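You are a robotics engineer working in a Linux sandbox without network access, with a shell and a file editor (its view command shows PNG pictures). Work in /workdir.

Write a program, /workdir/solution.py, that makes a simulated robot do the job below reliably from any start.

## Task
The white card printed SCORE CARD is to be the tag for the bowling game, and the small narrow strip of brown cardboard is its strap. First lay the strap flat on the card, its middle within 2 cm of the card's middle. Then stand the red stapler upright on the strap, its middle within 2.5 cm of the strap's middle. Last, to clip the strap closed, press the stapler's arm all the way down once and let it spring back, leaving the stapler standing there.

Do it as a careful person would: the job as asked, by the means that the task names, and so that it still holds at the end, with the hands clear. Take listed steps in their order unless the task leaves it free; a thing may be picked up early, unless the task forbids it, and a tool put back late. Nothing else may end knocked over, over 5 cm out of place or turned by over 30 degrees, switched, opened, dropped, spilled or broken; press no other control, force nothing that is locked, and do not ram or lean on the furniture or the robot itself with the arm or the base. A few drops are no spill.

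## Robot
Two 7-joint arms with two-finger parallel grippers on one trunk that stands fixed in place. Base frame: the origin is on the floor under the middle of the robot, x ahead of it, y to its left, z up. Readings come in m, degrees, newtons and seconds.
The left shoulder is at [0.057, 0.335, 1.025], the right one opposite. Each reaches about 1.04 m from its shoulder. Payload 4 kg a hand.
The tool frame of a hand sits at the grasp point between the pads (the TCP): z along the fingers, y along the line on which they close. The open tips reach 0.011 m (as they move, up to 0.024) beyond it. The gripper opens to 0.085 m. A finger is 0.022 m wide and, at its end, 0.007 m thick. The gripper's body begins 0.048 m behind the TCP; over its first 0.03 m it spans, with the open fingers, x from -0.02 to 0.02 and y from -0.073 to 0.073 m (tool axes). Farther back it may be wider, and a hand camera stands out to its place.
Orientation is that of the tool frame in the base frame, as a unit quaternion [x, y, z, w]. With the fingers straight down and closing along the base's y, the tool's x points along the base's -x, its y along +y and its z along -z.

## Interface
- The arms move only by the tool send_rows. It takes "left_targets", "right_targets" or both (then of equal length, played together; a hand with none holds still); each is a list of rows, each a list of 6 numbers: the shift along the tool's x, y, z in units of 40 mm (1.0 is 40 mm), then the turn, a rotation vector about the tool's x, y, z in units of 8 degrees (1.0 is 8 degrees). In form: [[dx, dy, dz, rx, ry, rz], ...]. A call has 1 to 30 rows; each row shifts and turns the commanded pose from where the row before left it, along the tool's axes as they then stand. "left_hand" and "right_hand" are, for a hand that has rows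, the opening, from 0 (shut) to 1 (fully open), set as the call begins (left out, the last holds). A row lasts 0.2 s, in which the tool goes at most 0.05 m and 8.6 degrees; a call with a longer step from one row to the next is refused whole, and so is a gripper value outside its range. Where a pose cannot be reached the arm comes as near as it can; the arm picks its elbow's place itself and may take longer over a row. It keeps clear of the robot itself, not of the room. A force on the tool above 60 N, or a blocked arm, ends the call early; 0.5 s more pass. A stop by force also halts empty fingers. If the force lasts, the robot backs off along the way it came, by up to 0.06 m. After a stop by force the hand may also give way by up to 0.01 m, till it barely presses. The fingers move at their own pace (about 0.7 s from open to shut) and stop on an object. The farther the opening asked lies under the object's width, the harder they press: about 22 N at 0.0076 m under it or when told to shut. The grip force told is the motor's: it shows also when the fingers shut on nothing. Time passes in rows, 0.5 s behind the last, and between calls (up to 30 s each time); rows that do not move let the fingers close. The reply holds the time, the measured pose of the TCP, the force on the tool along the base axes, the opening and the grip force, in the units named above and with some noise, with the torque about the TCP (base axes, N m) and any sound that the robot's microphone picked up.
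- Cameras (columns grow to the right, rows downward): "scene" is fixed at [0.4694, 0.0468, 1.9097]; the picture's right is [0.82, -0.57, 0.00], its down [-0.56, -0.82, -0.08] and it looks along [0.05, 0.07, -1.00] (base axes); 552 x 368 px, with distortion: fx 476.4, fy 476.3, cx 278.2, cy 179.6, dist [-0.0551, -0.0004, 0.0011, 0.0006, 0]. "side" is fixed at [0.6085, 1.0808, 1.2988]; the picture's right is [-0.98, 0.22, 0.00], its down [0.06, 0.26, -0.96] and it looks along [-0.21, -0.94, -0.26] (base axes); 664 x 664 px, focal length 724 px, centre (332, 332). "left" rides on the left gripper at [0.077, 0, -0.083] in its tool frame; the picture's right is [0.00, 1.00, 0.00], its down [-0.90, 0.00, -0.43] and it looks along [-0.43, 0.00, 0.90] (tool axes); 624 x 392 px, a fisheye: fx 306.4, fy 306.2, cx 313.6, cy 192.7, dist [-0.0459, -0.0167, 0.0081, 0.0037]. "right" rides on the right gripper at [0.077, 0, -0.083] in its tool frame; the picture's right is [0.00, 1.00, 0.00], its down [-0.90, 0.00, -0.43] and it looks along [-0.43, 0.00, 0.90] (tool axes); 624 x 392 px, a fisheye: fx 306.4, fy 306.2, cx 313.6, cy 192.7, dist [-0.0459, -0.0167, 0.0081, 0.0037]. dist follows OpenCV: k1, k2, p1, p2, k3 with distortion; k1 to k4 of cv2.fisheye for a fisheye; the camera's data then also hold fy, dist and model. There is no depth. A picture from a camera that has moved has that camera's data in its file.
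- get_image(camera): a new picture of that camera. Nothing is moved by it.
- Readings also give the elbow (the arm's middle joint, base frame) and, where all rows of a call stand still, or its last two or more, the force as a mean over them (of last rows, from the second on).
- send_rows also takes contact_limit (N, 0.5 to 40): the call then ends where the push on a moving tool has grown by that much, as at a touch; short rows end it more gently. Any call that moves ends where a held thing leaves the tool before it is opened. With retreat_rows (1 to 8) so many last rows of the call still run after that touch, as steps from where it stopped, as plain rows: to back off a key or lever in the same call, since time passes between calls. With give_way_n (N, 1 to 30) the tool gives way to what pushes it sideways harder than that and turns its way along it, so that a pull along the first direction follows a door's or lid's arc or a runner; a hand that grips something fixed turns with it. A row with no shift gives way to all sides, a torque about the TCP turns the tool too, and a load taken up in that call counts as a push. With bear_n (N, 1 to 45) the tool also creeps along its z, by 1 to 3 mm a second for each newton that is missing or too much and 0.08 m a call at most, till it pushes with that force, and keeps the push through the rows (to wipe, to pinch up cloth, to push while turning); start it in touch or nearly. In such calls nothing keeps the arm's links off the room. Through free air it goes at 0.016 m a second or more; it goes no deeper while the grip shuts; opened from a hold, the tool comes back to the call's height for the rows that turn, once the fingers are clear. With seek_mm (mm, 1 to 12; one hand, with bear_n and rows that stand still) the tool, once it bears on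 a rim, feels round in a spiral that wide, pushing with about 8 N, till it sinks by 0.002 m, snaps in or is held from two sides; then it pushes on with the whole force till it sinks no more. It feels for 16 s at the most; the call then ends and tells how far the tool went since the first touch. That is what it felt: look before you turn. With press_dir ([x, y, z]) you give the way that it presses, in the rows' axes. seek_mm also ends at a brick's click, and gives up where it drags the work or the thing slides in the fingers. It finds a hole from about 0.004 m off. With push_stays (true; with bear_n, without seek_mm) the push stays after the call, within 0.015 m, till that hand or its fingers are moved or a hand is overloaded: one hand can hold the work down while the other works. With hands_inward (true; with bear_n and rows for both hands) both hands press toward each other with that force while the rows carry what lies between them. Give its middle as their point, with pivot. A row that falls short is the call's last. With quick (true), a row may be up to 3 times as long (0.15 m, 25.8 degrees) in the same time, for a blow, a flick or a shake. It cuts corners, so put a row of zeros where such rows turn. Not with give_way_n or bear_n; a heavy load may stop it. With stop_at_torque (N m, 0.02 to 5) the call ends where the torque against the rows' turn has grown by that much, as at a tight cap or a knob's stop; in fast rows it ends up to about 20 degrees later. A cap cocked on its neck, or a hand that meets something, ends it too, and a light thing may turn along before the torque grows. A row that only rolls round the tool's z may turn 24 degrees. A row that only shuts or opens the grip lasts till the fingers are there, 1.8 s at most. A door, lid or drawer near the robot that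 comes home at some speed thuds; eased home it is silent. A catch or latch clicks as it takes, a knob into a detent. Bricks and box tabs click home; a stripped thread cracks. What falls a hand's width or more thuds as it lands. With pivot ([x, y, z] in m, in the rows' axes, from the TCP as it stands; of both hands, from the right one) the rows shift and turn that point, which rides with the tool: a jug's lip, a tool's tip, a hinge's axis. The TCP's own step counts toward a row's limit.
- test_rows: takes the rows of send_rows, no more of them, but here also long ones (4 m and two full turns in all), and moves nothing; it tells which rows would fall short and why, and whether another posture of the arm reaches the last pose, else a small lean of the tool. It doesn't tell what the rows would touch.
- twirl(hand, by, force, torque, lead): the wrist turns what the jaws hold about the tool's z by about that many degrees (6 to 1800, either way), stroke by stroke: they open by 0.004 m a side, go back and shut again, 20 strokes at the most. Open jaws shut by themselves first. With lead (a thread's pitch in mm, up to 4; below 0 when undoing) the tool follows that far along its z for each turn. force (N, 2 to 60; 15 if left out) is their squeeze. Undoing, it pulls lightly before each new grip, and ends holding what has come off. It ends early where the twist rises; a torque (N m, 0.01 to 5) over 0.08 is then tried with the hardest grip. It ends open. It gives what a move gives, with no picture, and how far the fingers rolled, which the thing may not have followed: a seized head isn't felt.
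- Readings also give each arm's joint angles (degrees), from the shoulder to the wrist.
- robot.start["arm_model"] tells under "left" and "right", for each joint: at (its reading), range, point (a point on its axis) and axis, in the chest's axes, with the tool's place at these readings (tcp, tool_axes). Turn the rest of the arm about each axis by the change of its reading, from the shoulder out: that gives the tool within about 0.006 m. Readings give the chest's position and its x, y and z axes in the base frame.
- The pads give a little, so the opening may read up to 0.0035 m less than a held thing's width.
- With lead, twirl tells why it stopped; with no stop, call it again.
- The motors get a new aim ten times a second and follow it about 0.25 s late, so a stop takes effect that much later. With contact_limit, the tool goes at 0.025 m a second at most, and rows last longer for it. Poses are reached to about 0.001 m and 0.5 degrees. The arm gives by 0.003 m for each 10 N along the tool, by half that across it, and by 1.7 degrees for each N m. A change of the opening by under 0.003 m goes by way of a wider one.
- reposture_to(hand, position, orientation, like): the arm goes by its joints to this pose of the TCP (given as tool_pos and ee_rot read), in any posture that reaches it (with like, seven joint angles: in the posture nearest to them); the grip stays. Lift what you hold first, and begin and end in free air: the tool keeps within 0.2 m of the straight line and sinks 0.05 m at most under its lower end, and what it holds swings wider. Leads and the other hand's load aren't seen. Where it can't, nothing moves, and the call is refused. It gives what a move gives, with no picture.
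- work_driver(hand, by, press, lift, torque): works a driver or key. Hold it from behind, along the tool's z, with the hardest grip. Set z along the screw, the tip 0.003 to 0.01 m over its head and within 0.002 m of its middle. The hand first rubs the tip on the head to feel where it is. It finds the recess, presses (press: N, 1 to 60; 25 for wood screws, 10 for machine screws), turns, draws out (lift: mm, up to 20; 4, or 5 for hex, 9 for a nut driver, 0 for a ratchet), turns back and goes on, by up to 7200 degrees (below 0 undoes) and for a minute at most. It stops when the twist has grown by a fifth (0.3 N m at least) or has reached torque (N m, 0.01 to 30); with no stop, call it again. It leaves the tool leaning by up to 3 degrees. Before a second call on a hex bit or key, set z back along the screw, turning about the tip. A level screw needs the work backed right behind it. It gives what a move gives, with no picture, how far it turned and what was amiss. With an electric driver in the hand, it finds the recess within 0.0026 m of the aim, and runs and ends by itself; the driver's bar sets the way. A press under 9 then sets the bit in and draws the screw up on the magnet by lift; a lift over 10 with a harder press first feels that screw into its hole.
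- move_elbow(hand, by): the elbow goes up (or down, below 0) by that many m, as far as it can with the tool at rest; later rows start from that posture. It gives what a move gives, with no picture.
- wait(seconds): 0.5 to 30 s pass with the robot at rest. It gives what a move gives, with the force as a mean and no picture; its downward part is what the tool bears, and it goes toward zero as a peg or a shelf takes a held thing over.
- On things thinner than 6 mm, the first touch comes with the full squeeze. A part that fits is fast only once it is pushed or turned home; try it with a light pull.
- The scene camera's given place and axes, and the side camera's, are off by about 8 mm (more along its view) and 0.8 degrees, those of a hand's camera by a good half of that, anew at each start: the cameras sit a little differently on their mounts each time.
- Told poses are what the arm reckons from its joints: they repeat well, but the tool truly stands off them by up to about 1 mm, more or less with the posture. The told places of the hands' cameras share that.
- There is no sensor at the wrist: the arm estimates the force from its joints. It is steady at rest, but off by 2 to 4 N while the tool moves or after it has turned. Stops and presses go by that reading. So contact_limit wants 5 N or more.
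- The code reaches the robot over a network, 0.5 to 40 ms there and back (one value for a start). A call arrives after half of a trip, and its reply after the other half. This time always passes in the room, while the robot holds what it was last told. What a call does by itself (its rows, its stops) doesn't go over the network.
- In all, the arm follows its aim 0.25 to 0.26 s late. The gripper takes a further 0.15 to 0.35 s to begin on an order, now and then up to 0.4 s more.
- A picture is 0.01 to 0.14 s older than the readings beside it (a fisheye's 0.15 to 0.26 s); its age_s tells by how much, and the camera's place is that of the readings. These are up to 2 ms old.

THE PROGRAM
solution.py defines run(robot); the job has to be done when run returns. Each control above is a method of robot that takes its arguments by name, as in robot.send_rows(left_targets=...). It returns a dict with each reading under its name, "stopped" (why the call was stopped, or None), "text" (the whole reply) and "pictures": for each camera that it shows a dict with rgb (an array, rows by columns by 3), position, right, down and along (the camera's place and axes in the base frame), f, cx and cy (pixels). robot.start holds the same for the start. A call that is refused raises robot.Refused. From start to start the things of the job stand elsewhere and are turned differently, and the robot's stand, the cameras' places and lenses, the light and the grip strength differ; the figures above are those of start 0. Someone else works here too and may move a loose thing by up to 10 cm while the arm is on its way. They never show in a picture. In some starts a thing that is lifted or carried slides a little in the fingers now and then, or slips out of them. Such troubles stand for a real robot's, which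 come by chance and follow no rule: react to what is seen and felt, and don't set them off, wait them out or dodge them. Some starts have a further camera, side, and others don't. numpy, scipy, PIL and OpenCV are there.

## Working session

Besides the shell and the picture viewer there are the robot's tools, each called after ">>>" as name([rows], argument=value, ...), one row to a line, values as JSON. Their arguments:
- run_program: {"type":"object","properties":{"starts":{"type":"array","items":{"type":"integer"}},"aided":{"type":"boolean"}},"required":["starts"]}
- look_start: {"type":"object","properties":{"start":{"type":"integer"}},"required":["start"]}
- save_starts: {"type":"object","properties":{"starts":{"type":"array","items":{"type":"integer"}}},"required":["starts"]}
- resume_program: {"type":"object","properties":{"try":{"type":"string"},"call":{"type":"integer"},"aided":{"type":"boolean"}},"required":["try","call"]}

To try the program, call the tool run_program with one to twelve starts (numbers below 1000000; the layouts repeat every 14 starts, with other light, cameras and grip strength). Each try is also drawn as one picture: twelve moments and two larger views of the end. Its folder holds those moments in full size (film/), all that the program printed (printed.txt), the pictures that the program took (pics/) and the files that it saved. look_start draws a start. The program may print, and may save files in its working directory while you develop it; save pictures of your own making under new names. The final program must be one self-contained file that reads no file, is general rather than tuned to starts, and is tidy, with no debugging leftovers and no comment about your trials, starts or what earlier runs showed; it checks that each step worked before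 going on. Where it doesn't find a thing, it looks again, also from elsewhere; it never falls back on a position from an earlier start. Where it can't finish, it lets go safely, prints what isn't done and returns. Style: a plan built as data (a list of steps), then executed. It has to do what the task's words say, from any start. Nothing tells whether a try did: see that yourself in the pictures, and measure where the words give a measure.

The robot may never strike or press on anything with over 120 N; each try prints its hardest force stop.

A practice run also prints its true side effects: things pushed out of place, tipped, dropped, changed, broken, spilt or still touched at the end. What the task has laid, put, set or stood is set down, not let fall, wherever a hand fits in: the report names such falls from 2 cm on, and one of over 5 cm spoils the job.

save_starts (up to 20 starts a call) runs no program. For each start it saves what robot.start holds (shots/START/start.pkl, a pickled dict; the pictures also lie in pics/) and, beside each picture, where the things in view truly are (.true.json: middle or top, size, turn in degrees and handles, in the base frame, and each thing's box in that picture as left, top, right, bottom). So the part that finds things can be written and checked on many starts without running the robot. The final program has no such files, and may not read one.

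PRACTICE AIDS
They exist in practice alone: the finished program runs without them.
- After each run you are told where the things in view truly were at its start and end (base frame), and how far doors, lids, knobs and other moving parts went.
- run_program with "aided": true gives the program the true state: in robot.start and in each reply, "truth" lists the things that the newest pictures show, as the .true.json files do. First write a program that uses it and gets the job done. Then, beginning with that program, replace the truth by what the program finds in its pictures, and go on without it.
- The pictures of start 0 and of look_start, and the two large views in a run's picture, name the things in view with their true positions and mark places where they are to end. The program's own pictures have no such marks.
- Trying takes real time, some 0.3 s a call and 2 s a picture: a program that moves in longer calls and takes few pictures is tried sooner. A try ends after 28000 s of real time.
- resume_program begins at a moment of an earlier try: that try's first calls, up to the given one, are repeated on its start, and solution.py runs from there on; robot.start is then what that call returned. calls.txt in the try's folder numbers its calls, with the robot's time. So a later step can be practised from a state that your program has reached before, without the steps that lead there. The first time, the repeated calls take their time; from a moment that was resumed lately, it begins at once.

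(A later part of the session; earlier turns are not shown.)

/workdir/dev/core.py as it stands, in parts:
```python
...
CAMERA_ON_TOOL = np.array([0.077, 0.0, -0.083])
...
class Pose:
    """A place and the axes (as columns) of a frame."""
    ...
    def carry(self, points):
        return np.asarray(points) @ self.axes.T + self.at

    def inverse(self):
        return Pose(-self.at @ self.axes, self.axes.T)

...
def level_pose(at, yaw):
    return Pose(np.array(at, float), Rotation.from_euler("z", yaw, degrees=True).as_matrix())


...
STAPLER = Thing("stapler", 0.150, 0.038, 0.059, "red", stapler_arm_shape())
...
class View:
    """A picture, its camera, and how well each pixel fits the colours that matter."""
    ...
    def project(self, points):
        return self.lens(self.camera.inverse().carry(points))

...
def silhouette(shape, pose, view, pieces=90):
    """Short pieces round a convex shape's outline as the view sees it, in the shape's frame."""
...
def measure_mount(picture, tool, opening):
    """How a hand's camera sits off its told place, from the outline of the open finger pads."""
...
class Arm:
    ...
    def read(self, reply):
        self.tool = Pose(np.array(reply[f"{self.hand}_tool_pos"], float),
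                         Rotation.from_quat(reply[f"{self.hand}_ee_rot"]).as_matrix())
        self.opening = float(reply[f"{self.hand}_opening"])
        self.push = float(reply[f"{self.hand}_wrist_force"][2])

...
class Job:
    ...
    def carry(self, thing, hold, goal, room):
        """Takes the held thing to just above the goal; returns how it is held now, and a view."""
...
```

View /workdir/runs/007_start8/film.png

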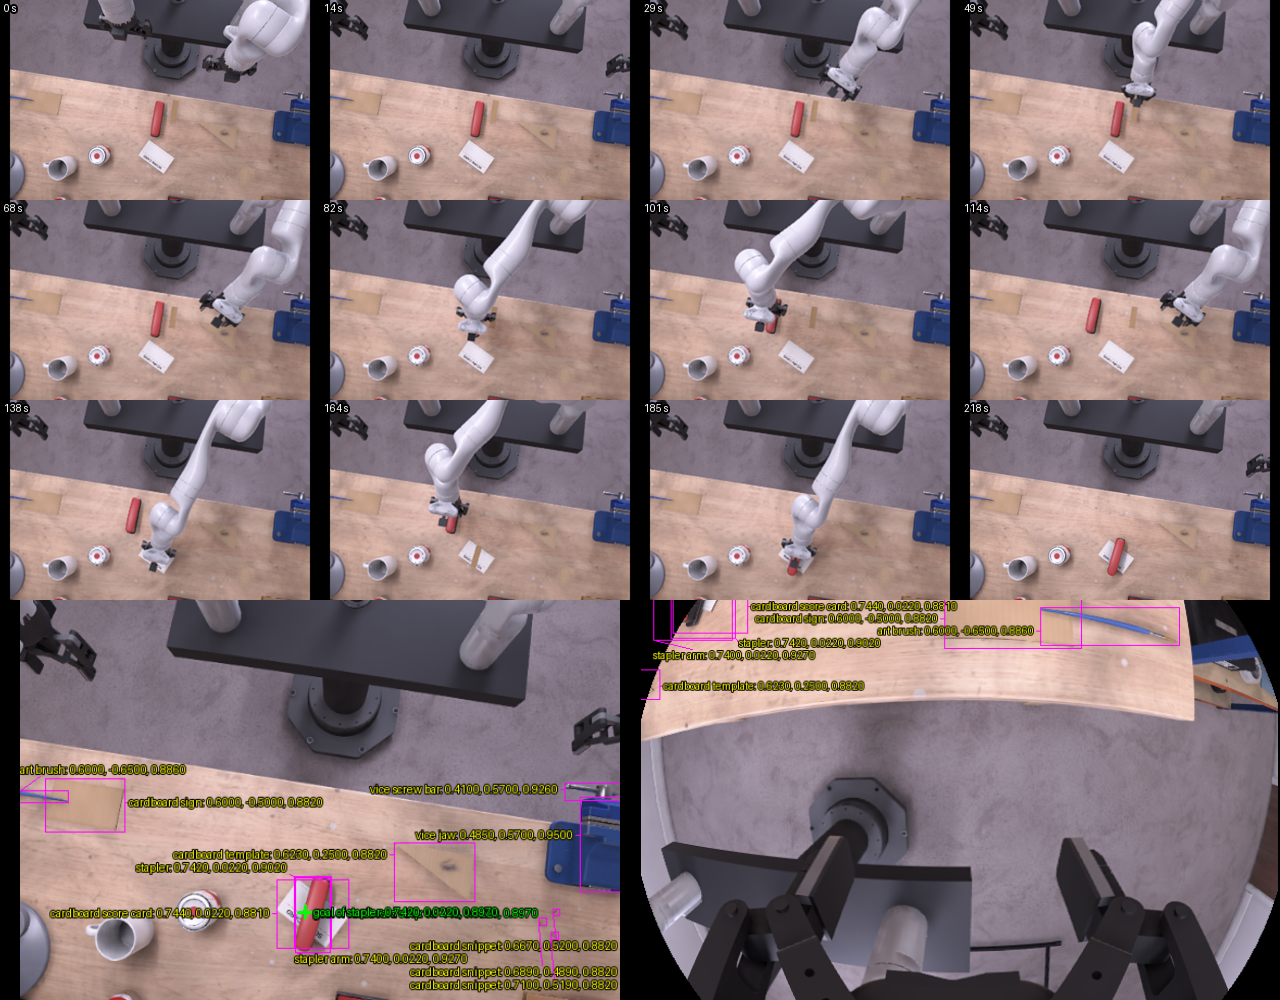

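```bash
cd /workdir && cut -c1-170 runs/007_start8/log.txt | grep -v "fit\[spot\]" | grep -v " pic " | sed -n '120,230p' | sed 's/J \[.*\]//' ; cat runs/007_start8/printed.txt
```

```text
  #84 132.6 send l n=10 c=None [0.7336, 0.0235, 0.9347] F [-0.5, 0.4, -1.1] w 0.024   
      TRUE cardboard strip [0.743, 0.023, 0.911] 172.0 0
    fit[in_hand] strap 1 [743.5  22.3 905.8] yaw -8.2 tilt 5.0 view 0.63 agree 1.00 err [ 0.5 -0.7]
    fit[follow] card 1 [743.9  22.3 879.2] yaw 64.0 tilt 0.0 view 0.74 agree 0.81 err [-0.1 -0.7]
>> set_down strap bench 0.8796
  #86 133.4 send l n=1 c=None [0.7314, 0.0242, 0.9339] F [-0.7, 0.1, -0.6] w 0.024   
  #87 134.6 send l n=3 c=6 [0.7313, 0.024, 0.9196] F [0.5, 1.0, 2.3] w 0.024   
  #88 137.6 send l n=19 c=6 [0.7319, 0.0239, 0.9089] F [-0.4, -1.1, 0.9] w 0.024  stopped in row 13 (left hand): the force on the tool change
  #89 138.7 send l n=1 c=None [0.7318, 0.0239, 0.9087] F [0.2, -1.0, 0.5] w 0.042   
  #90 140.7 send l n=7 c=None [0.7309, 0.024, 1.0188] F [-0.4, 0.2, -1.3] w 0.042   
>> inspect strap bench 0.8796
  #91 142.8 send l n=8 c=None [0.6694, 0.055, 1.034] F [0.6, -0.7, 0.5] w 0.0852   
      TRUE cardboard strip [0.743, 0.022, 0.885] 172.0 0
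  #93 144.6 send l n=5 c=None [0.6224, -0.0449, 1.0343] F [-0.4, 0.5, -2.5] w 0.0852   
  #95 146.8 send l n=8 c=None [0.7144, 0.1553, 1.0344] F [-0.3, 1.4, -1.0] w 0.0852   
    fit[inspect] strap 3 [742.9  21.2 881.9] yaw -8.3 tilt 0.0 view 1.00 agree 0.94 err [-0.1 -0.8]
    fit[follow] card 3 [743.5  21.9 879.2] yaw 64.1 tilt 0.0 view 1.00 agree 0.86 err [-0.5 -1.1]
>> stand_stapler bench 0.8796
PLAN left stapler cost 2.3 grip [-7.2  0.  22.6] yaw 0.0 tilt 159.0 0.055999999999999994 goal [736.   22.2 885.6] yaw -8.3 tilt 0.0 gaps  0.0s
PLAN right stapler cost 2.9 grip [-9.1  0.  22.8] yaw 0.0 tilt 153.0 0.055999999999999994 goal [736.   22.2 885.6] yaw -8.3 tilt 0.0 gaps  0.0s
>> inspect strap bench 0.8796
  #97 148.4 send l n=5 c=None [0.6686, 0.0544, 1.0349] F [0.2, 0.5, -0.3] w 0.0852   
  #99 150.4 send l n=5 c=None [0.6228, -0.0444, 1.034] F [-0.3, 0.4, -1.7] w 0.0852   
  #101 152.5 send l n=8 c=None [0.7141, 0.1558, 1.0344] F [-0.2, -0.5, 0.0] w 0.0852   
    fit[inspect] strap 3 [743.   21.6 881.8] yaw -8.2 tilt 0.0 view 1.00 agree 0.90 err [-0.  -0.4]
    fit[follow] card 3 [743.6  22.2 879.2] yaw 64.1 tilt 0.0 view 1.00 agree 0.87 err [-0.4 -0.8]
>> inspect stapler bench 0.8796
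  #103 155.0 send l n=9 c=None [0.5305, -0.0464, 1.0311] F [0.2, 0.4, -0.7] w 0.0852   
  #105 157.0 send l n=5 c=None [0.4619, -0.1317, 1.0303] F [1.4, -0.6, -0.9] w 0.0852   
  #107 159.1 send l n=8 c=None [0.5992, 0.0407, 1.0314] F [0.8, 0.5, 0.5] w 0.0852   
    fit[inspect] stapler 3 [593.8 -96.4 880.4] yaw -1.4 tilt 0.0 view 1.00 agree 0.98 err [-0.2 -0.4]
    fit[inspect] stapler 3 [594.4 -95.6 884.3] yaw 176.2 tilt 0.0 view 1.00 agree 0.44 err [0.4 0.4]
PLAN left stapler cost 2.3 grip [-7.2  0.  22.6] yaw 0.0 tilt 159.0 0.055999999999999994 goal [736.1  22.6 885.6] yaw -8.2 tilt 0.0 gaps [20.0, 20.0] 0.2s
>> take stapler bench 0.8796
  #109 161.9 send l n=9 c=None [0.5853, -0.0963, 1.0161] F [0.6, 0.1, 0.2] w 0.0564   
  #110 164.5 send l n=10 c=8 [0.5857, -0.0963, 0.9741] F [0.1, -0.5, -1.1] w 0.0564   
    fit[take] stapler 1 [594.1 -96.7 879.6] yaw -1.4 tilt 0.0 view 1.00 agree 0.99 err [ 0.1 -0.7]
  #112 165.3 send l n=1 c=None [0.5857, -0.0963, 0.9741] F [0.1, -0.5, -1.0] w 0.0564   
  #113 168.2 send l n=12 c=8 [0.5856, -0.0958, 0.9148] F [-1.5, 0.5, 0.3] w 0.0564   
  #114 171.5 send l n=20 c=6 [0.5856, -0.0966, 0.9018] F [0.5, -0.6, 1.0] w 0.0564  stopped in row 14 (left hand): the force on the tool cha
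  #115 172.2 send l n=1 c=None [0.5857, -0.0967, 0.9052] F [0.8, -0.4, -0.8] w 0.0564   
  #116 174.0 send l n=1 c=None [0.5855, -0.0965, 0.9047] F [1.3, -0.6, -0.7] w 0.038   
      TRUE stapler [0.594, -0.097, 0.896] 178.0 0
    fit[in_hand] stapler 1 [588.9 -96.7 886. ] yaw -1.7 tilt 9.7 view 0.39 agree 1.00 err [-5.1  0.3]
>> carry stapler bench 0.8796
ROUTE [[589.0, -97.0, 910.0], [725.0, -52.0, 910.0]] 0.0s
  #118 175.5 send l n=4 c=None [0.5862, -0.0962, 0.9354] F [0.8, 0.3, -4.4] w 0.038   
  #119 177.8 send l n=9 c=None [0.7217, -0.0504, 0.9343] F [0.3, 0.3, -2.2] w 0.038   
      TRUE stapler [0.73, -0.051, 0.926] 172.0 0
    fit[in_hand] stapler 1 [725.2 -50.6 915.5] yaw -8.1 tilt 9.7 view 0.39 agree 1.00 err [-4.8  0.4]
    fit[follow] card 1 [743.5  22.5 879.2] yaw 64.1 tilt 0.0 view 0.62 agree 0.82 err [-0.5 -0.5]
    fit[follow] strap 1 [742.6  21.1 882.6] yaw -7.6 tilt 0.0 view 0.76 agree 0.96 err [-0.4 -0.9]
>> carry stapler bench 0.8796
ROUTE [[725.0, -51.0, 916.0], [736.0, 22.0, 916.0]] 0.0s
  #121 178.8 send l n=2 c=None [0.719, -0.0505, 0.9334] F [0.9, 0.5, -1.9] w 0.038   
  #122 180.5 send l n=6 c=None [0.729, 0.0231, 0.9328] F [-0.7, -0.8, -2.3] w 0.038   
      TRUE stapler [0.739, 0.022, 0.926] 173.0 10
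    fit[in_hand] stapler 1 [734.8  21.8 915.5] yaw -7.4 tilt 0.8 view 0.39 agree 1.00 err [-4.2 -0.2]
    fit[follow] card 1 [743.9  22.4 879.2] yaw 63.9 tilt 0.0 view 0.42 agree 0.95 err [-0.1 -0.6]
    fit[follow] strap 1 [742.6  21.1 882.6] yaw -7.6 tilt 0.0 view 0.00 agree 0.00 err [-0.4 -0.9]
>> set_down stapler bench 0.8796
  #124 181.6 send l n=1 c=None [0.7301, 0.023, 0.9322] F [-0.5, -1.1, -1.9] w 0.038   
  #125 182.9 send l n=4 c=6 [0.7306, 0.0231, 0.9155] F [1.0, 1.1, 1.9] w 0.038   
  #126 184.8 send l n=19 c=6 [0.7296, 0.0235, 0.9103] F [-0.5, -0.4, 1.6] w 0.038  stopped in row 7 (left hand): the force on the tool change
  #127 185.9 send l n=1 c=None [0.7302, 0.0231, 0.9102] F [-1.4, 0.1, -0.4] w 0.0564   
  #128 187.6 send l n=6 c=None [0.7298, 0.0239, 1.0166] F [0.3, 0.6, -1.0] w 0.0564   
>> inspect stapler bench 0.8796
  #129 189.9 send l n=9 c=None [0.6635, 0.0559, 1.0372] F [-1.1, -0.3, -0.8] w 0.0852   
      TRUE cardboard strip [0.742, 0.022, 0.885] 172.0 0
      TRUE cardboard score card [0.744, 0.022, 0.881] -117.0 0
      TRUE stapler [0.742, 0.022, 0.902] 173.0 0
  #131 192.0 send l n=5 c=None [0.6234, -0.0443, 1.0377] F [1.9, 0.1, 1.1] w 0.0852   
  #133 194.1 send l n=8 c=None [0.7155, 0.1555, 1.0373] F [0.6, 0.0, -0.5] w 0.0852   
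    fit[inspect] stapler 3 [741.3  21.5 886. ] yaw -7.3 tilt 0.0 view 1.00 agree 1.00 err [-0.7 -0.5]
    fit[inspect] stapler 3 [740.9  22.2 890.3] yaw 171.5 tilt 0.0 view 1.00 agree 0.41 err [-1.1  0.2]
    fit[follow] card 1 [743.4  21.  879.2] yaw 62.9 tilt 0.0 view 0.76 agree 1.00 err [-0.6 -1. ]
    fit[follow] strap 1 [742.6  21.1 882.6] yaw -7.6 tilt 0.0 view 0.00 agree 0.00 err [ 0.6 -0.9]
>> press_stapler bench 0.8796
  #135 196.7 send l n=8 c=None [0.7757, 0.0169, 1.0257] F [0.2, 0.7, 1.0] w 0.0   
  #136 199.2 send l n=10 c=8 [0.7753, 0.0176, 0.9833] F [-1.1, 0.7, -0.6] w 0.0   
    fit[press_stapler] stapler 1 [742.3  21.7 885.6] yaw -7.3 tilt 0.0 view 0.21 agree 1.00 err [ 0.3 -0.3]
  #138 204.8 send l n=25 c=35 [0.781, 0.0162, 0.9541] F [0.0, -0.1, 11.3] w 0.0 
  #139 207.5 send l n=11 c=None [0.7765, 0.0175, 0.9839] F [0.9, -2.0, -1.0] w 0.0   
  #140 208.9 send l n=4 c=None [0.776, 0.0176, 1.0212] F [-0.4, -0.4, 0.5] w 0.0   
>> check_stapler bench 0.8796
>> inspect stapler bench 0.8796
  #141 211.1 send l n=8 c=None [0.6687, 0.0553, 1.0378] F [1.3, -3.3, -0.5] w 0.0848   
  #143 213.1 send l n=5 c=None [0.6233, -0.0452, 1.0378] F [-0.1, -2.6, -0.3] w 0.0848   
  #145 215.3 send l n=8 c=None [0.7152, 0.1555, 1.0382] F [0.5, -2.4, 0.4] w 0.0848   
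    fit[inspect] stapler 3 [741.2  21.6 886.2] yaw -7.3 tilt 0.0 view 1.00 agree 0.99 err [-0.8 -0.4]
    fit[inspect] stapler 3 [741.4  22.1 890.5] yaw 171.4 tilt 0.0 view 1.00 agree 0.44 err [-0.6  0.1]
    fit[follow] card 1 [743.5  20.9 879.2] yaw 62.9 tilt 0.0 view 0.76 agree 1.00 err [-0.5 -1.1]
    fit[follow] strap 1 [742.6  21.1 882.6] yaw -7.6 tilt 0.0 view 0.00 agree 0.00 err [ 0.6 -0.9]
  #147 218.2 repo l n=0 c=None [0.3966, 0.4354, 1.15] F [0.3, -2.0, -0.4] w 0.0848   
While trying to lay the strap on the card: stopped in row 8 (left hand): the held thing left the tool; the commanded pose is now the measured one
The job is done.
```

```bash
cd /workdir && for s in 0 1; do echo == $s; cut -c1-170 runs/007_start$s/log.txt | grep -v "fit\[spot\]" | grep -v " pic " | sed -n '/>> take stapler/,$p' | sed 's/J \[.*\]//' ; done
```

```text
== 0
>> take stapler bench 0.8800
  #69 103.9 send l n=9 c=None [0.5303, 0.0351, 1.0153] F [0.3, 0.7, -1.2] w 0.056   
  #70 106.4 send l n=10 c=8 [0.5306, 0.0348, 0.9738] F [-0.5, -1.4, 1.5] w 0.056   
    fit[take] stapler 1 [532.7  35.9 880. ] yaw 0.2 tilt 0.0 view 1.00 agree 0.90 err [ 0.7 -0.1]
  #72 107.2 send l n=1 c=None [0.5303, 0.0361, 0.9741] F [-0.3, -1.2, 1.2] w 0.056   
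  #73 110.1 send l n=12 c=8 [0.5297, 0.0364, 0.9141] F [1.4, -1.1, -1.2] w 0.056   
  #74 113.1 send l n=20 c=6 [0.5295, 0.0364, 0.9014] F [-1.8, 1.5, 1.7] w 0.056  stopped in row 12 (left hand): the force on the tool chang
  #75 113.8 send l n=1 c=None [0.5294, 0.0364, 0.9046] F [-1.9, 1.0, 1.6] w 0.056   
  #76 115.4 send l n=1 c=None [0.5296, 0.0367, 0.9042] F [-1.2, -0.3, 0.9] w 0.038   
      TRUE stapler [0.532, 0.037, 0.896] -180.0 0
    fit[in_hand] stapler 1 [526.9  37.4 885.1] yaw 0.3 tilt 7.4 view 0.30 agree 1.00 err [-5.1  0.4]
>> carry stapler bench 0.8800
ROUTE [[527.0, 37.0, 910.0], [607.0, -65.0, 910.0]] 0.0s
  #78 116.8 send l n=4 c=None [0.5299, 0.0369, 0.9341] F [-0.2, 0.6, -2.4] w 0.038   
  #79 119.1 send l n=9 c=None [0.6091, -0.0655, 0.9343] F [-0.3, 2.1, -2.0] w 0.038   
      TRUE stapler [0.611, -0.068, 0.926] 139.0 1
    fit[in_hand] stapler 1 [615.9 -68.3 905.2] yaw -43.8 tilt 3.0 view 0.46 agree 0.76 err [ 4.9 -0.3]
    fit[follow] card 1 [657.7 -11.4 882.1] yaw -77.3 tilt 0.0 view 0.51 agree 0.83 err [-0.3 -1.4]
    fit[follow] strap 1 [660.  -12.2 883. ] yaw -40.9 tilt 0.0 view 0.90 agree 0.78 err [-0.  -1.2]
>> carry stapler bench 0.8800
ROUTE [[616.0, -68.0, 916.0], [655.0, -8.0, 916.0]] 0.0s
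  #81 120.1 send l n=2 c=None [0.6099, -0.0646, 0.9453] F [-1.4, 1.4, -2.3] w 0.038   
  #82 121.8 send l n=6 c=None [0.6482, -0.0039, 0.9452] F [-2.0, 1.4, -0.9] w 0.038   
      TRUE stapler [0.65, -0.006, 0.937] 142.0 1
    fit[in_hand] stapler 1 [657.7  -8.5 913.8] yaw -40.3 tilt 6.9 view 0.48 agree 0.77 err [ 7.7 -2.5]
    fit[follow] card 1 [659.1 -10.5 882.1] yaw -77.4 tilt 0.0 view 0.31 agree 0.93 err [ 1.1 -0.5]
    fit[follow] strap 1 [660.  -12.2 883. ] yaw -40.9 tilt 0.0 view 0.00 agree 0.00 err [-0.  -1.2]
>> set_down stapler bench 0.8800
  #84 123.0 send l n=2 c=None [0.6481, -0.0051, 0.9457] F [0.5, 1.4, -0.8] w 0.038   
  #85 124.4 send l n=4 c=6 [0.6483, -0.0044, 0.9277] F [-1.9, -1.0, -4.2] w 0.038   
  #86 127.3 send l n=19 c=6 [0.6489, -0.0046, 0.9147] F [1.0, 0.1, -0.5] w 0.038  stopped in row 12 (left hand): the force on the tool chang
  #87 128.4 send l n=1 c=None [0.6489, -0.0048, 0.9148] F [1.1, 0.6, 1.2] w 0.0564   
  #88 130.1 send l n=6 c=None [0.648, -0.0046, 1.0156] F [0.2, 0.3, 0.1] w 0.0564   
>> inspect stapler bench 0.8800
  #89 132.5 send l n=9 c=None [0.5842, 0.0323, 1.0384] F [-2.0, 0.9, 1.3] w 0.0852   
      TRUE cardboard strip [0.661, -0.013, 0.885] 139.0 0
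      TRUE cardboard score card [0.658, -0.011, 0.881] 103.0 0
      TRUE stapler [0.648, -0.006, 0.902] 142.0 0
  #91 134.5 send l n=5 c=None [0.5238, -0.0626, 1.0387] F [-0.5, 1.6, 0.7] w 0.0852   
  #93 136.6 send l n=8 c=None [0.6333, 0.1281, 1.0387] F [-1.5, 0.3, 1.8] w 0.0852   
    fit[inspect] stapler 3 [649.1  -7.6 886.7] yaw -37.2 tilt 0.0 view 1.00 agree 0.98 err [ 1.1 -1.6]
    fit[inspect] stapler 3 [648.9  -6.9 891.2] yaw 142.6 tilt 0.0 view 1.00 agree 0.39 err [ 0.9 -0.9]
    fit[follow] card 1 [658.9 -12.  882.1] yaw -77.0 tilt 0.0 view 0.66 agree 0.98 err [ 0.9 -1. ]
    fit[follow] strap 1 [660.  -12.2 883. ] yaw -40.9 tilt 0.0 view 0.00 agree 0.00 err [-1.   0.8]
>> press_stapler bench 0.8800
  #95 139.3 send l n=9 c=None [0.6816, -0.0323, 1.0262] F [-0.3, 1.0, 1.7] w 0.0   
  #96 141.8 send l n=10 c=8 [0.6812, -0.0325, 0.9848] F [0.3, 0.1, 0.0] w 0.0   
    fit[press_stapler] stapler 1 [649.3  -7.4 886. ] yaw -37.2 tilt 0.0 view 0.24 agree 1.00 err [ 1.3 -1.4]
  #98 147.4 send l n=25 c=35 [0.6853, -0.0344, 0.9549] F [-1.7, 0.4, 11.1] w 0.0 
  #99 150.1 send l n=11 c=None [0.6817, -0.0316, 0.9844] F [-0.4, 0.0, -0.6] w 0.0   
  #100 151.5 send l n=4 c=None [0.6814, -0.0314, 1.0218] F [-0.1, -0.4, -1.0] w 0.0   
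>> check_stapler bench 0.8800
>> inspect stapler bench 0.8800
  #101 154.0 send l n=9 c=None [0.5786, 0.0333, 1.039] F [-0.9, -0.7, -1.5] w 0.0852   
      TRUE cardboard strip [0.66, -0.013, 0.885] 139.0 0
  #103 156.0 send l n=5 c=None [0.5245, -0.062, 1.039] F [-2.1, -0.5, -1.1] w 0.0852   
  #105 158.2 send l n=8 c=None [0.6337, 0.1289, 1.0389] F [-0.7, 0.6, -1.3] w 0.0852   
    fit[inspect] stapler 3 [649.   -7.4 886.4] yaw -37.1 tilt 0.0 view 1.00 agree 0.97 err [ 1.  -1.4]
    fit[inspect] stapler 3 [648.6  -6.6 890.6] yaw 143.0 tilt 0.0 view 1.00 agree 0.39 err [ 0.6 -0.6]
    fit[follow] card 1 [658.8 -11.9 882.1] yaw -77.0 tilt 0.0 view 0.66 agree 1.00 err [ 0.8 -0.9]
    fit[follow] strap 1 [660.  -12.2 883. ] yaw -40.9 tilt 0.0 view 0.00 agree 0.00 err [-0.   0.8]
  #107 160.9 repo l n=0 c=None [0.396, 0.435, 1.1502] F [0.4, -0.3, -1.2] w 0.0852   
== 1
>> take stapler bench 0.8804
  #49 83.6 send l n=8 c=None [0.7552, -0.0557, 1.018] F [0.4, -1.0, -0.3] w 0.0561   
  #50 86.1 send l n=10 c=8 [0.7555, -0.0557, 0.9761] F [0.2, 0.3, 0.2] w 0.0561   
    fit[take] stapler 1 [767.5 -56.7 880.4] yaw 0.0 tilt 0.0 view 1.00 agree 0.96 err [1.5 0.3]
  #52 87.0 send l n=1 c=None [0.7564, -0.0555, 0.9761] F [0.5, 2.0, 1.0] w 0.0561   
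  #53 90.7 send l n=12 c=8 [0.7567, -0.0561, 0.9181] F [-0.1, -0.7, -1.7] w 0.0561   
  #54 94.4 send l n=21 c=6 [0.7565, -0.0556, 0.9038] F [-1.6, -1.1, 0.1] w 0.0561  stopped in row 16 (left hand): the force on the tool cha
  #55 95.1 send l n=1 c=None [0.7561, -0.0559, 0.9059] F [-1.2, 0.0, -0.1] w 0.0561   
  #56 97.7 send l n=1 c=None [0.7562, -0.0563, 0.9067] F [-0.3, -0.9, 1.4] w 0.0381   
    fit[in_hand] stapler 1 [763.2 -56.  887.4] yaw -0.5 tilt 10.0 view 0.44 agree 1.00 err [-2.8  1. ]
>> carry stapler bench 0.8804
ROUTE [[763.0, -56.0, 910.0], [709.0, 76.0, 910.0]] 0.0s
  #58 99.2 send l n=4 c=None [0.7556, -0.0572, 0.9346] F [-1.7, -0.7, -1.6] w 0.0381   
  #59 101.5 send l n=9 c=None [0.7012, 0.0752, 0.9355] F [1.0, -0.4, -3.0] w 0.0381   
      TRUE stapler [0.711, 0.075, 0.925] -175.0 0
    fit[in_hand] stapler 1 [708.4  76.1 915.9] yaw 4.3 tilt 9.7 view 0.44 agree 1.00 err [-2.6  1.1]
    fit[follow] card 1 [707.4 152.4 881.8] yaw -31.5 tilt 0.0 view 0.52 agree 1.00 err [ 1.4 -0.6]
    fit[follow] strap 1 [709.6 151.8 883.4] yaw 3.8 tilt 0.0 view 0.81 agree 0.97 err [ 0.6 -0.2]
>> carry stapler bench 0.8804
ROUTE [[708.0, 76.0, 916.0], [703.0, 151.0, 916.0]] 0.0s
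  #61 102.6 send l n=2 c=None [0.6981, 0.0751, 0.9338] F [0.0, 0.1, -1.6] w 0.0381   
  #62 104.3 send l n=6 c=None [0.6922, 0.1505, 0.9336] F [-0.2, -1.1, -1.9] w 0.0381   
      TRUE stapler [0.703, 0.15, 0.925] -176.0 9
    fit[in_hand] stapler 1 [702.2 151.5 915.5] yaw 3.6 tilt 1.4 view 0.44 agree 0.97 err [-0.8  1.5]
    fit[follow] card 1 [707.6 153.2 881.8] yaw -31.7 tilt 0.0 view 0.29 agree 0.88 err [1.6 0.2]
    fit[follow] strap 1 [709.6 151.8 883.4] yaw 3.8 tilt 0.0 view 0.00 agree 0.00 err [ 0.6 -0.2]
>> set_down stapler bench 0.8804
  #64 105.6 send l n=1 c=None [0.6924, 0.1503, 0.933] F [0.0, -0.2, -1.4] w 0.0381   
  #65 107.0 send l n=4 c=6 [0.6931, 0.1503, 0.9155] F [0.9, 0.7, 2.7] w 0.0381   
  #66 108.5 send l n=19 c=6 [0.6934, 0.1502, 0.9134] F [0.0, 1.3, -0.1] w 0.0381  stopped in row 5 (left hand): the force on the tool chang
  #67 109.7 send l n=1 c=None [0.6923, 0.1499, 0.9135] F [0.3, 0.2, -0.9] w 0.0564   
  #68 111.4 send l n=6 c=None [0.692, 0.1494, 1.0171] F [0.2, -0.4, -1.1] w 0.0564   
>> inspect stapler bench 0.8804
  #69 114.0 send l n=10 c=None [0.6243, 0.1725, 1.0387] F [-1.2, 1.2, -1.0] w 0.0852   
      TRUE cardboard strip [0.708, 0.152, 0.885] -176.0 0
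      TRUE cardboard score card [0.705, 0.153, 0.881] 148.0 0
      TRUE stapler [0.705, 0.15, 0.902] -176.0 0
  #71 116.1 send l n=5 c=None [0.5971, 0.0668, 1.0376] F [-0.1, -0.1, -0.6] w 0.0852   
  #73 118.3 send l n=8 c=None [0.6574, 0.2783, 1.0386] F [-1.3, -0.7, -1.0] w 0.0852   
    fit[inspect] stapler 3 [705.2 150.8 887.9] yaw 4.5 tilt 0.0 view 1.00 agree 0.99 err [0.2 0.8]
    fit[inspect] stapler 3 [705.  151.5 892.8] yaw -177.0 tilt 0.0 view 1.00 agree 0.46 err [0.  1.5]
    fit[follow] card 1 [705.3 153.2 881.8] yaw -31.6 tilt 0.0 view 0.63 agree 1.00 err [0.3 0.2]
    fit[follow] strap 1 [709.6 151.8 883.4] yaw 3.8 tilt 0.0 view 0.00 agree 0.00 err [ 1.6 -0.2]
>> press_stapler bench 0.8804
  #75 121.0 send l n=8 c=None [0.7447, 0.1538, 1.0266] F [-0.2, 0.2, -2.8] w 0.0   
  #76 123.5 send l n=10 c=8 [0.7451, 0.1539, 0.9848] F [-1.3, -0.2, -0.4] w 0.0   
    fit[press_stapler] stapler 1 [706.3 150.7 886.4] yaw 4.6 tilt 0.0 view 0.27 agree 0.96 err [1.3 0.7]
  #78 129.2 send l n=25 c=35 [0.7515, 0.1545, 0.9557] F [-0.6, 1.3, 14.6] w 0.0 
  #79 131.9 send l n=11 c=None [0.746, 0.1541, 0.9853] F [-0.8, -0.1, 1.7] w 0.0   
  #80 133.4 send l n=4 c=None [0.7459, 0.1542, 1.021] F [-0.2, 1.6, 0.7] w 0.0   
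>> check_stapler bench 0.8804
>> inspect stapler bench 0.8804
  #81 135.9 send l n=9 c=None [0.6266, 0.1725, 1.0387] F [-0.3, -0.1, 1.4] w 0.0849   
  #83 137.9 send l n=5 c=None [0.5971, 0.0666, 1.038] F [2.6, 0.1, 2.1] w 0.0849   
  #85 140.1 send l n=8 c=None [0.6577, 0.2786, 1.0384] F [0.5, 0.2, 1.7] w 0.0849   
    fit[inspect] stapler 3 [705.4 150.6 887.5] yaw 4.5 tilt 0.0 view 1.00 agree 0.99 err [0.4 0.6]
    fit[inspect] stapler 3 [705.4 151.3 892.4] yaw -177.1 tilt 0.0 view 1.00 agree 0.42 err [0.4 1.3]
    fit[follow] card 1 [705.2 153.3 881.8] yaw -31.7 tilt 0.0 view 0.63 agree 1.00 err [0.2 0.3]
    fit[follow] strap 1 [709.6 151.8 883.4] yaw 3.8 tilt 0.0 view 0.00 agree 0.00 err [ 1.6 -0.2]
  #87 142.8 repo l n=0 c=None [0.3969, 0.4352, 1.1504] F [2.1, 1.3, 0.8] w 0.0849   
```

```bash
cd /workdir && for s in 0 1 8; do echo == $s; grep -B3 "fit\[in_hand\] stapler" runs/007_start$s/log.txt | grep " pic " ; done; cat dev/util.py; cat mont.py; cat summ.py
cat > dev/t6.py <<'EOF'
import sys,pickle,glob; sys.path.insert(0,'dev')
from core import *
def load(run,n):
    f=glob.glob(f'runs/{run}/{n:03d}_*.pkl')[0]; r=pickle.load(open(f,'rb')); h=f.split('_')[-1][:-4]
    tool=Pose(np.array(r[h+'_tool_pos']),Rotation.from_quat(r[h+'_ee_rot']).as_matrix())
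    return r,h,tool,r[h+'_opening']
def mount(run,hand):
    for f in sorted(glob.glob(f'runs/{run}/*_{hand}.pkl')):
        r,h,tool,o=load(run,int(f.split('/')[-1][:3]))
        if o>0.083: return measure_mount(r['pictures'][h],tool,o)[0]
def truth(r,name):
    return [t for t in r['truth'] if t['name']==name][0]
if __name__=='__main__':
    ims=[]
    for run,n in [('007_start8',20),('007_start8',21),('007_start8',41),('007_start0',27),('007_start0',28),('007_start1',20)]:
        r,h,tool,o=load(run,n); v=View(r['pictures'][h],mount(run,h))
        t=truth(r,'stapler'); print(t, truth(r,'stapler arm'))
        p=level_pose(np.array(t['centre'])-[0,0,0.016],t['yaw']+180)
        im=np.array(r['pictures'][h]['rgb']).copy()
        a,b=silhouette(STAPLER.shape,p,v)
        for q in v.project(p.carry(a)): cv2.circle(im,tuple(np.round(q).astype(int)),1,(0,255,0),-1)
        ims.append(im)
    cv2.imwrite('/tmp/a.png',np.vstack([np.hstack(ims[i:i+2]) for i in (0,2,4)])[...,::-1])
EOF
python dev/t6.py
```

```text
== 0
  #77 pic 30 left
  #80 pic 31 left
  #83 pic 32 left
== 1
  #57 pic 20 left
  #60 pic 21 left
  #63 pic 22 left
== 8
  #55 pic 20 left
  #58 pic 21 left
  #117 pic 41 left
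  #120 pic 42 left
  #123 pic 43 left
import pickle,json,glob,os,numpy as np,cv2
def shots():
    for s in sorted(map(int,os.listdir('/workdir/shots'))):
        d=pickle.load(open(f'/workdir/shots/{s}/start.pkl','rb')); th={}
        for f in glob.glob(f'/workdir/shots/{s}/pics/*.true.json'):
            for t in json.load(open(f))['things']: th[t['name']]=t
        yield s,d,th
def sheet(ims,cols,out='/workdir/pics/m.png'):
    ims=[np.ascontiguousarray(i) for i in ims]
    while len(ims)%cols: ims.append(ims[0]*0)
    cv2.imwrite(out,np.vstack([np.hstack(ims[i:i+cols]) for i in range(0,len(ims),cols)]))
def label(im,t):
    im=np.ascontiguousarray(im); cv2.putText(im,str(t),(3,14),0,0.45,(0,255,0),1); return im
def proj(p,P):
    q=(P-p['position'])@np.array([p['right'],p['down'],p['along']]).T
    x,y=q[...,0]/q[...,2],q[...,1]/q[...,2]; r2=x*x+y*y; k=p.get('dist')
    if p.get('model')=='fisheye':
        r=np.sqrt(r2)+1e-9;t=np.arctan(r);s=t*(1+k[0]*t**2+k[1]*t**4+k[2]*t**6+k[3]*t**8)/r;x,y=x*s,y*s
    elif k is not None:
        s=1+k[0]*r2+k[1]*r2**2+k[4]*r2**3
        x,y=x*s+2*k[2]*x*y+k[3]*(r2+2*x*x),y*s+k[2]*(r2+2*y*y)+2*k[3]*x*y
    return np.stack([p['f']*x+p['cx'],p.get('fy',p['f'])*y+p['cy']],-1)
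import sys,pickle,cv2,numpy as np,os
out,cols=sys.argv[1],int(sys.argv[2]); ims=[]
for f in sys.argv[3:]:
    if f.endswith('.pkl'):
        r=pickle.load(open(f,'rb')); im=list(r['pictures'].values())[0]['rgb'][:,:,::-1].copy()
    else: im=cv2.imread(f)
    if ims and im.shape!=ims[0].shape: im=cv2.resize(im,ims[0].shape[1::-1])
    cv2.putText(im,'/'.join(f.split('/')[-2:]),(3,14),0,0.5,(0,255,0),1); ims.append(im)
while len(ims)%cols: ims.append(ims[0]*0)
cv2.imwrite(out,np.vstack([np.hstack(ims[i:i+cols]) for i in range(0,len(ims),cols)]))
import pickle,json,sys,glob,numpy as np
for s in map(int,sys.argv[1:]):
    d=pickle.load(open(f'shots/{s}/start.pkl','rb'))
    th={}
    for f in glob.glob(f'shots/{s}/pics/*.true.json'):
        for t in json.load(open(f))['things']: th[t['name']]=t
    sc=[t['name'] for t in json.load(open(f'shots/{s}/pics/000_scene.true.json'))['things']]
    print(s,list(d['pictures']),'L',d['left_tool_pos'],'R',d['right_tool_pos'],'chest',d['chest position'],'cam',d['pictures']['scene']['position'],d['pictures']['scene']['f'],d['pictures']['scene']['rgb'].shape, d['pictures']['left']['rgb'].shape,d['pictures']['left']['f'])
    for n,t in th.items():
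        if n.startswith('vice') : 
            if n=='vice jaw': print('   ',n,t['centre'])
            continue
        print('   ',n,t['centre'],t.get('size'),t.get('yaw'),t.get('foot_top_z'),t.get('handles',''),t.get('pivot',''),t.get('shut_open',''),n in sc)Traceback (most recent call last):
  File "/workdir/dev/t6.py", line 16, in <module>
    r,h,tool,o=load(run,n); v=View(r['pictures'][h],mount(run,h))
               ~~~~^^^^^^^
  File "/workdir/dev/t6.py", line 5, in load
    tool=Pose(np.array(r[h+'_tool_pos']),Rotation.from_quat(r[h+'_ee_rot']).as_matrix())
                       ~^^^^^^^^^^^^^^^
KeyError: 'left_tool_pos'
```

```bash
cd /workdir && python - <<'EOF'
import pickle
r=pickle.load(open('runs/007_start8/020_left.pkl','rb'))
print(r.keys()); print(r['text']); p=r['pictures']['left']; print({k:v for k,v in p.items() if k!='rgb'})
EOF
cat > dev/t6.py <<'EOF'
import sys,pickle,glob,re; sys.path.insert(0,'dev')
from core import *
_CAM=Pose(CAMERA_ON_TOOL,None)
def load(run,n):
    f=glob.glob(f'runs/{run}/{n:03d}_*.pkl')[0]; r=pickle.load(open(f,'rb')); h=f.split('_')[-1][:-4]
    if 'last' in r:
        l=r['last']; return r,h,Pose(np.array(l[h+'_tool_pos']),Rotation.from_quat(l[h+'_ee_rot']).as_matrix()),l[h+'_opening']
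    s=pickle.load(open(f"shots/{run.split('start')[1]}/start.pkl",'rb'))
    t0=Pose(np.array(s[h+'_tool_pos']),Rotation.from_quat(s[h+'_ee_rot']).as_matrix())
    tool=View(r['pictures'][h]).camera@(View(s['pictures'][h]).camera.inverse()@t0)
    txt=open(f'runs/{run}/log.txt').read().split(f' pic {n} ')[0]
    return r,h,tool,float(re.findall(r' w ([\d.]+)',txt)[-1])
def mount(run,hand):
    for f in sorted(glob.glob(f'runs/{run}/*_{hand}.pkl')):
        r,h,tool,o=load(run,int(f.split('/')[-1][:3]))
        if o>0.083: return measure_mount(r['pictures'][h],tool,o)[0]
def truth(r,name):
    return [t for t in r['truth'] if t['name']==name][0]
if __name__=='__main__':
    ims=[]
    for run,n in [('007_start8',20),('007_start8',21),('007_start8',41),('007_start0',30),('007_start0',31),('007_start1',20)]:
        r,h,tool,o=load(run,n); v=View(r['pictures'][h],mount(run,h))
        t=truth(r,'stapler'); print(t, truth(r,'stapler arm'))
        p=level_pose(np.array(t['centre'])-[0,0,0.016],t['yaw']+180)
        im=np.array(r['pictures'][h]['rgb']).copy()
        a,b=silhouette(STAPLER.shape,p,v)
        for q in v.project(p.carry(a)): cv2.circle(im,tuple(np.round(q).astype(int)),1,(0,255,0),-1)
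        ims.append(im)
    cv2.imwrite('/tmp/a.png',np.vstack([np.hstack(ims[i:i+2]) for i in (0,2,4)])[...,::-1])
EOF
python dev/t6.py
```

```text
dict_keys(['stopped', 'text', 'taken', 'truth', 'pictures'])
taken
{'position': array([0.6543, 0.0012, 0.9964]), 'right': array([-5.e-04, -1.e+00,  1.e-04]), 'down': array([-9.537e-01,  5.000e-04,  3.008e-01]), 'along': array([-3.008e-01,  1.000e-04, -9.537e-01]), 'f': 306.4, 'cx': 313.6, 'cy': 192.7, 'fy': 306.2, 'dist': array([-0.0459, -0.0167,  0.0081,  0.0037]), 'model': 'fisheye', 'age_s': 0.195}
{'name': 'stapler', 'centre': [0.592, 0.001, 0.896], 'size': [0.15, 0.038, 0.032], 'yaw': 180.0, 'tilt': 0, 'foot_top_z': [0.88, 0.912]} {'name': 'stapler arm', 'centre': [0.591, 0.001, 0.921], 'handles': [[0.632, 0.001, 0.936]], 'moves': 'turns', 'axis': [0.0, 1.0, 0.0], 'pivot': [0.533, 0.001, 0.904], 'now': -0.0, 'shut_open': [0.0, 9.0]}
{'name': 'stapler', 'centre': [0.588, -0.093, 0.896], 'size': [0.15, 0.038, 0.032], 'yaw': 179.0, 'tilt': 0, 'foot_top_z': [0.88, 0.912]} {'name': 'stapler arm', 'centre': [0.586, -0.093, 0.921], 'handles': [[0.628, -0.094, 0.935]], 'moves': 'turns', 'axis': [0.02, 1.0, 0.01], 'pivot': [0.529, -0.092, 0.904], 'now': 0.5, 'shut_open': [0.0, 9.0]}
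{'name': 'stapler', 'centre': [0.594, -0.097, 0.896], 'size': [0.15, 0.038, 0.032], 'yaw': 178.0, 'tilt': 0, 'foot_top_z': [0.88, 0.912]} {'name': 'stapler arm', 'centre': [0.593, -0.097, 0.921], 'handles': [[0.634, -0.098, 0.936]], 'moves': 'turns', 'axis': [0.03, 1.0, 0.0], 'pivot': [0.535, -0.095, 0.904], 'now': -0.0, 'shut_open': [0.0, 9.0]}
{'name': 'stapler', 'centre': [0.532, 0.037, 0.896], 'size': [0.15, 0.038, 0.032], 'yaw': -180.0, 'tilt': 0, 'foot_top_z': [0.88, 0.912]} {'name': 'stapler arm', 'centre': [0.531, 0.037, 0.921], 'handles': [[0.572, 0.037, 0.936]], 'moves': 'turns', 'axis': [-0.01, 1.0, 0.0], 'pivot': [0.473, 0.036, 0.904], 'now': -0.0, 'shut_open': [0.0, 9.0]}
{'name': 'stapler', 'centre': [0.611, -0.068, 0.926], 'size': [0.15, 0.038, 0.032], 'yaw': 139.0, 'tilt': 1, 'foot_top_z': [0.91, 0.942]} {'name': 'stapler arm', 'centre': [0.61, -0.067, 0.951], 'handles': [[0.641, -0.094, 0.966]], 'moves': 'turns', 'axis': [0.66, 0.76, -0.01], 'pivot': [0.566, -0.029, 0.934], 'now': -0.0, 'shut_open': [0.0, 9.0]}
{'name': 'stapler', 'centre': [0.766, -0.057, 0.896], 'size': [0.15, 0.038, 0.032], 'yaw': -180.0, 'tilt': 0, 'foot_top_z': [0.88, 0.912]} {'name': 'stapler arm', 'centre': [0.764, -0.057, 0.921], 'handles': [[0.806, -0.057, 0.936]], 'moves': 'turns', 'axis': [0.0, 1.0, 0.0], 'pivot': [0.707, -0.057, 0.904], 'now': -0.0, 'shut_open': [0.0, 9.0]}
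```

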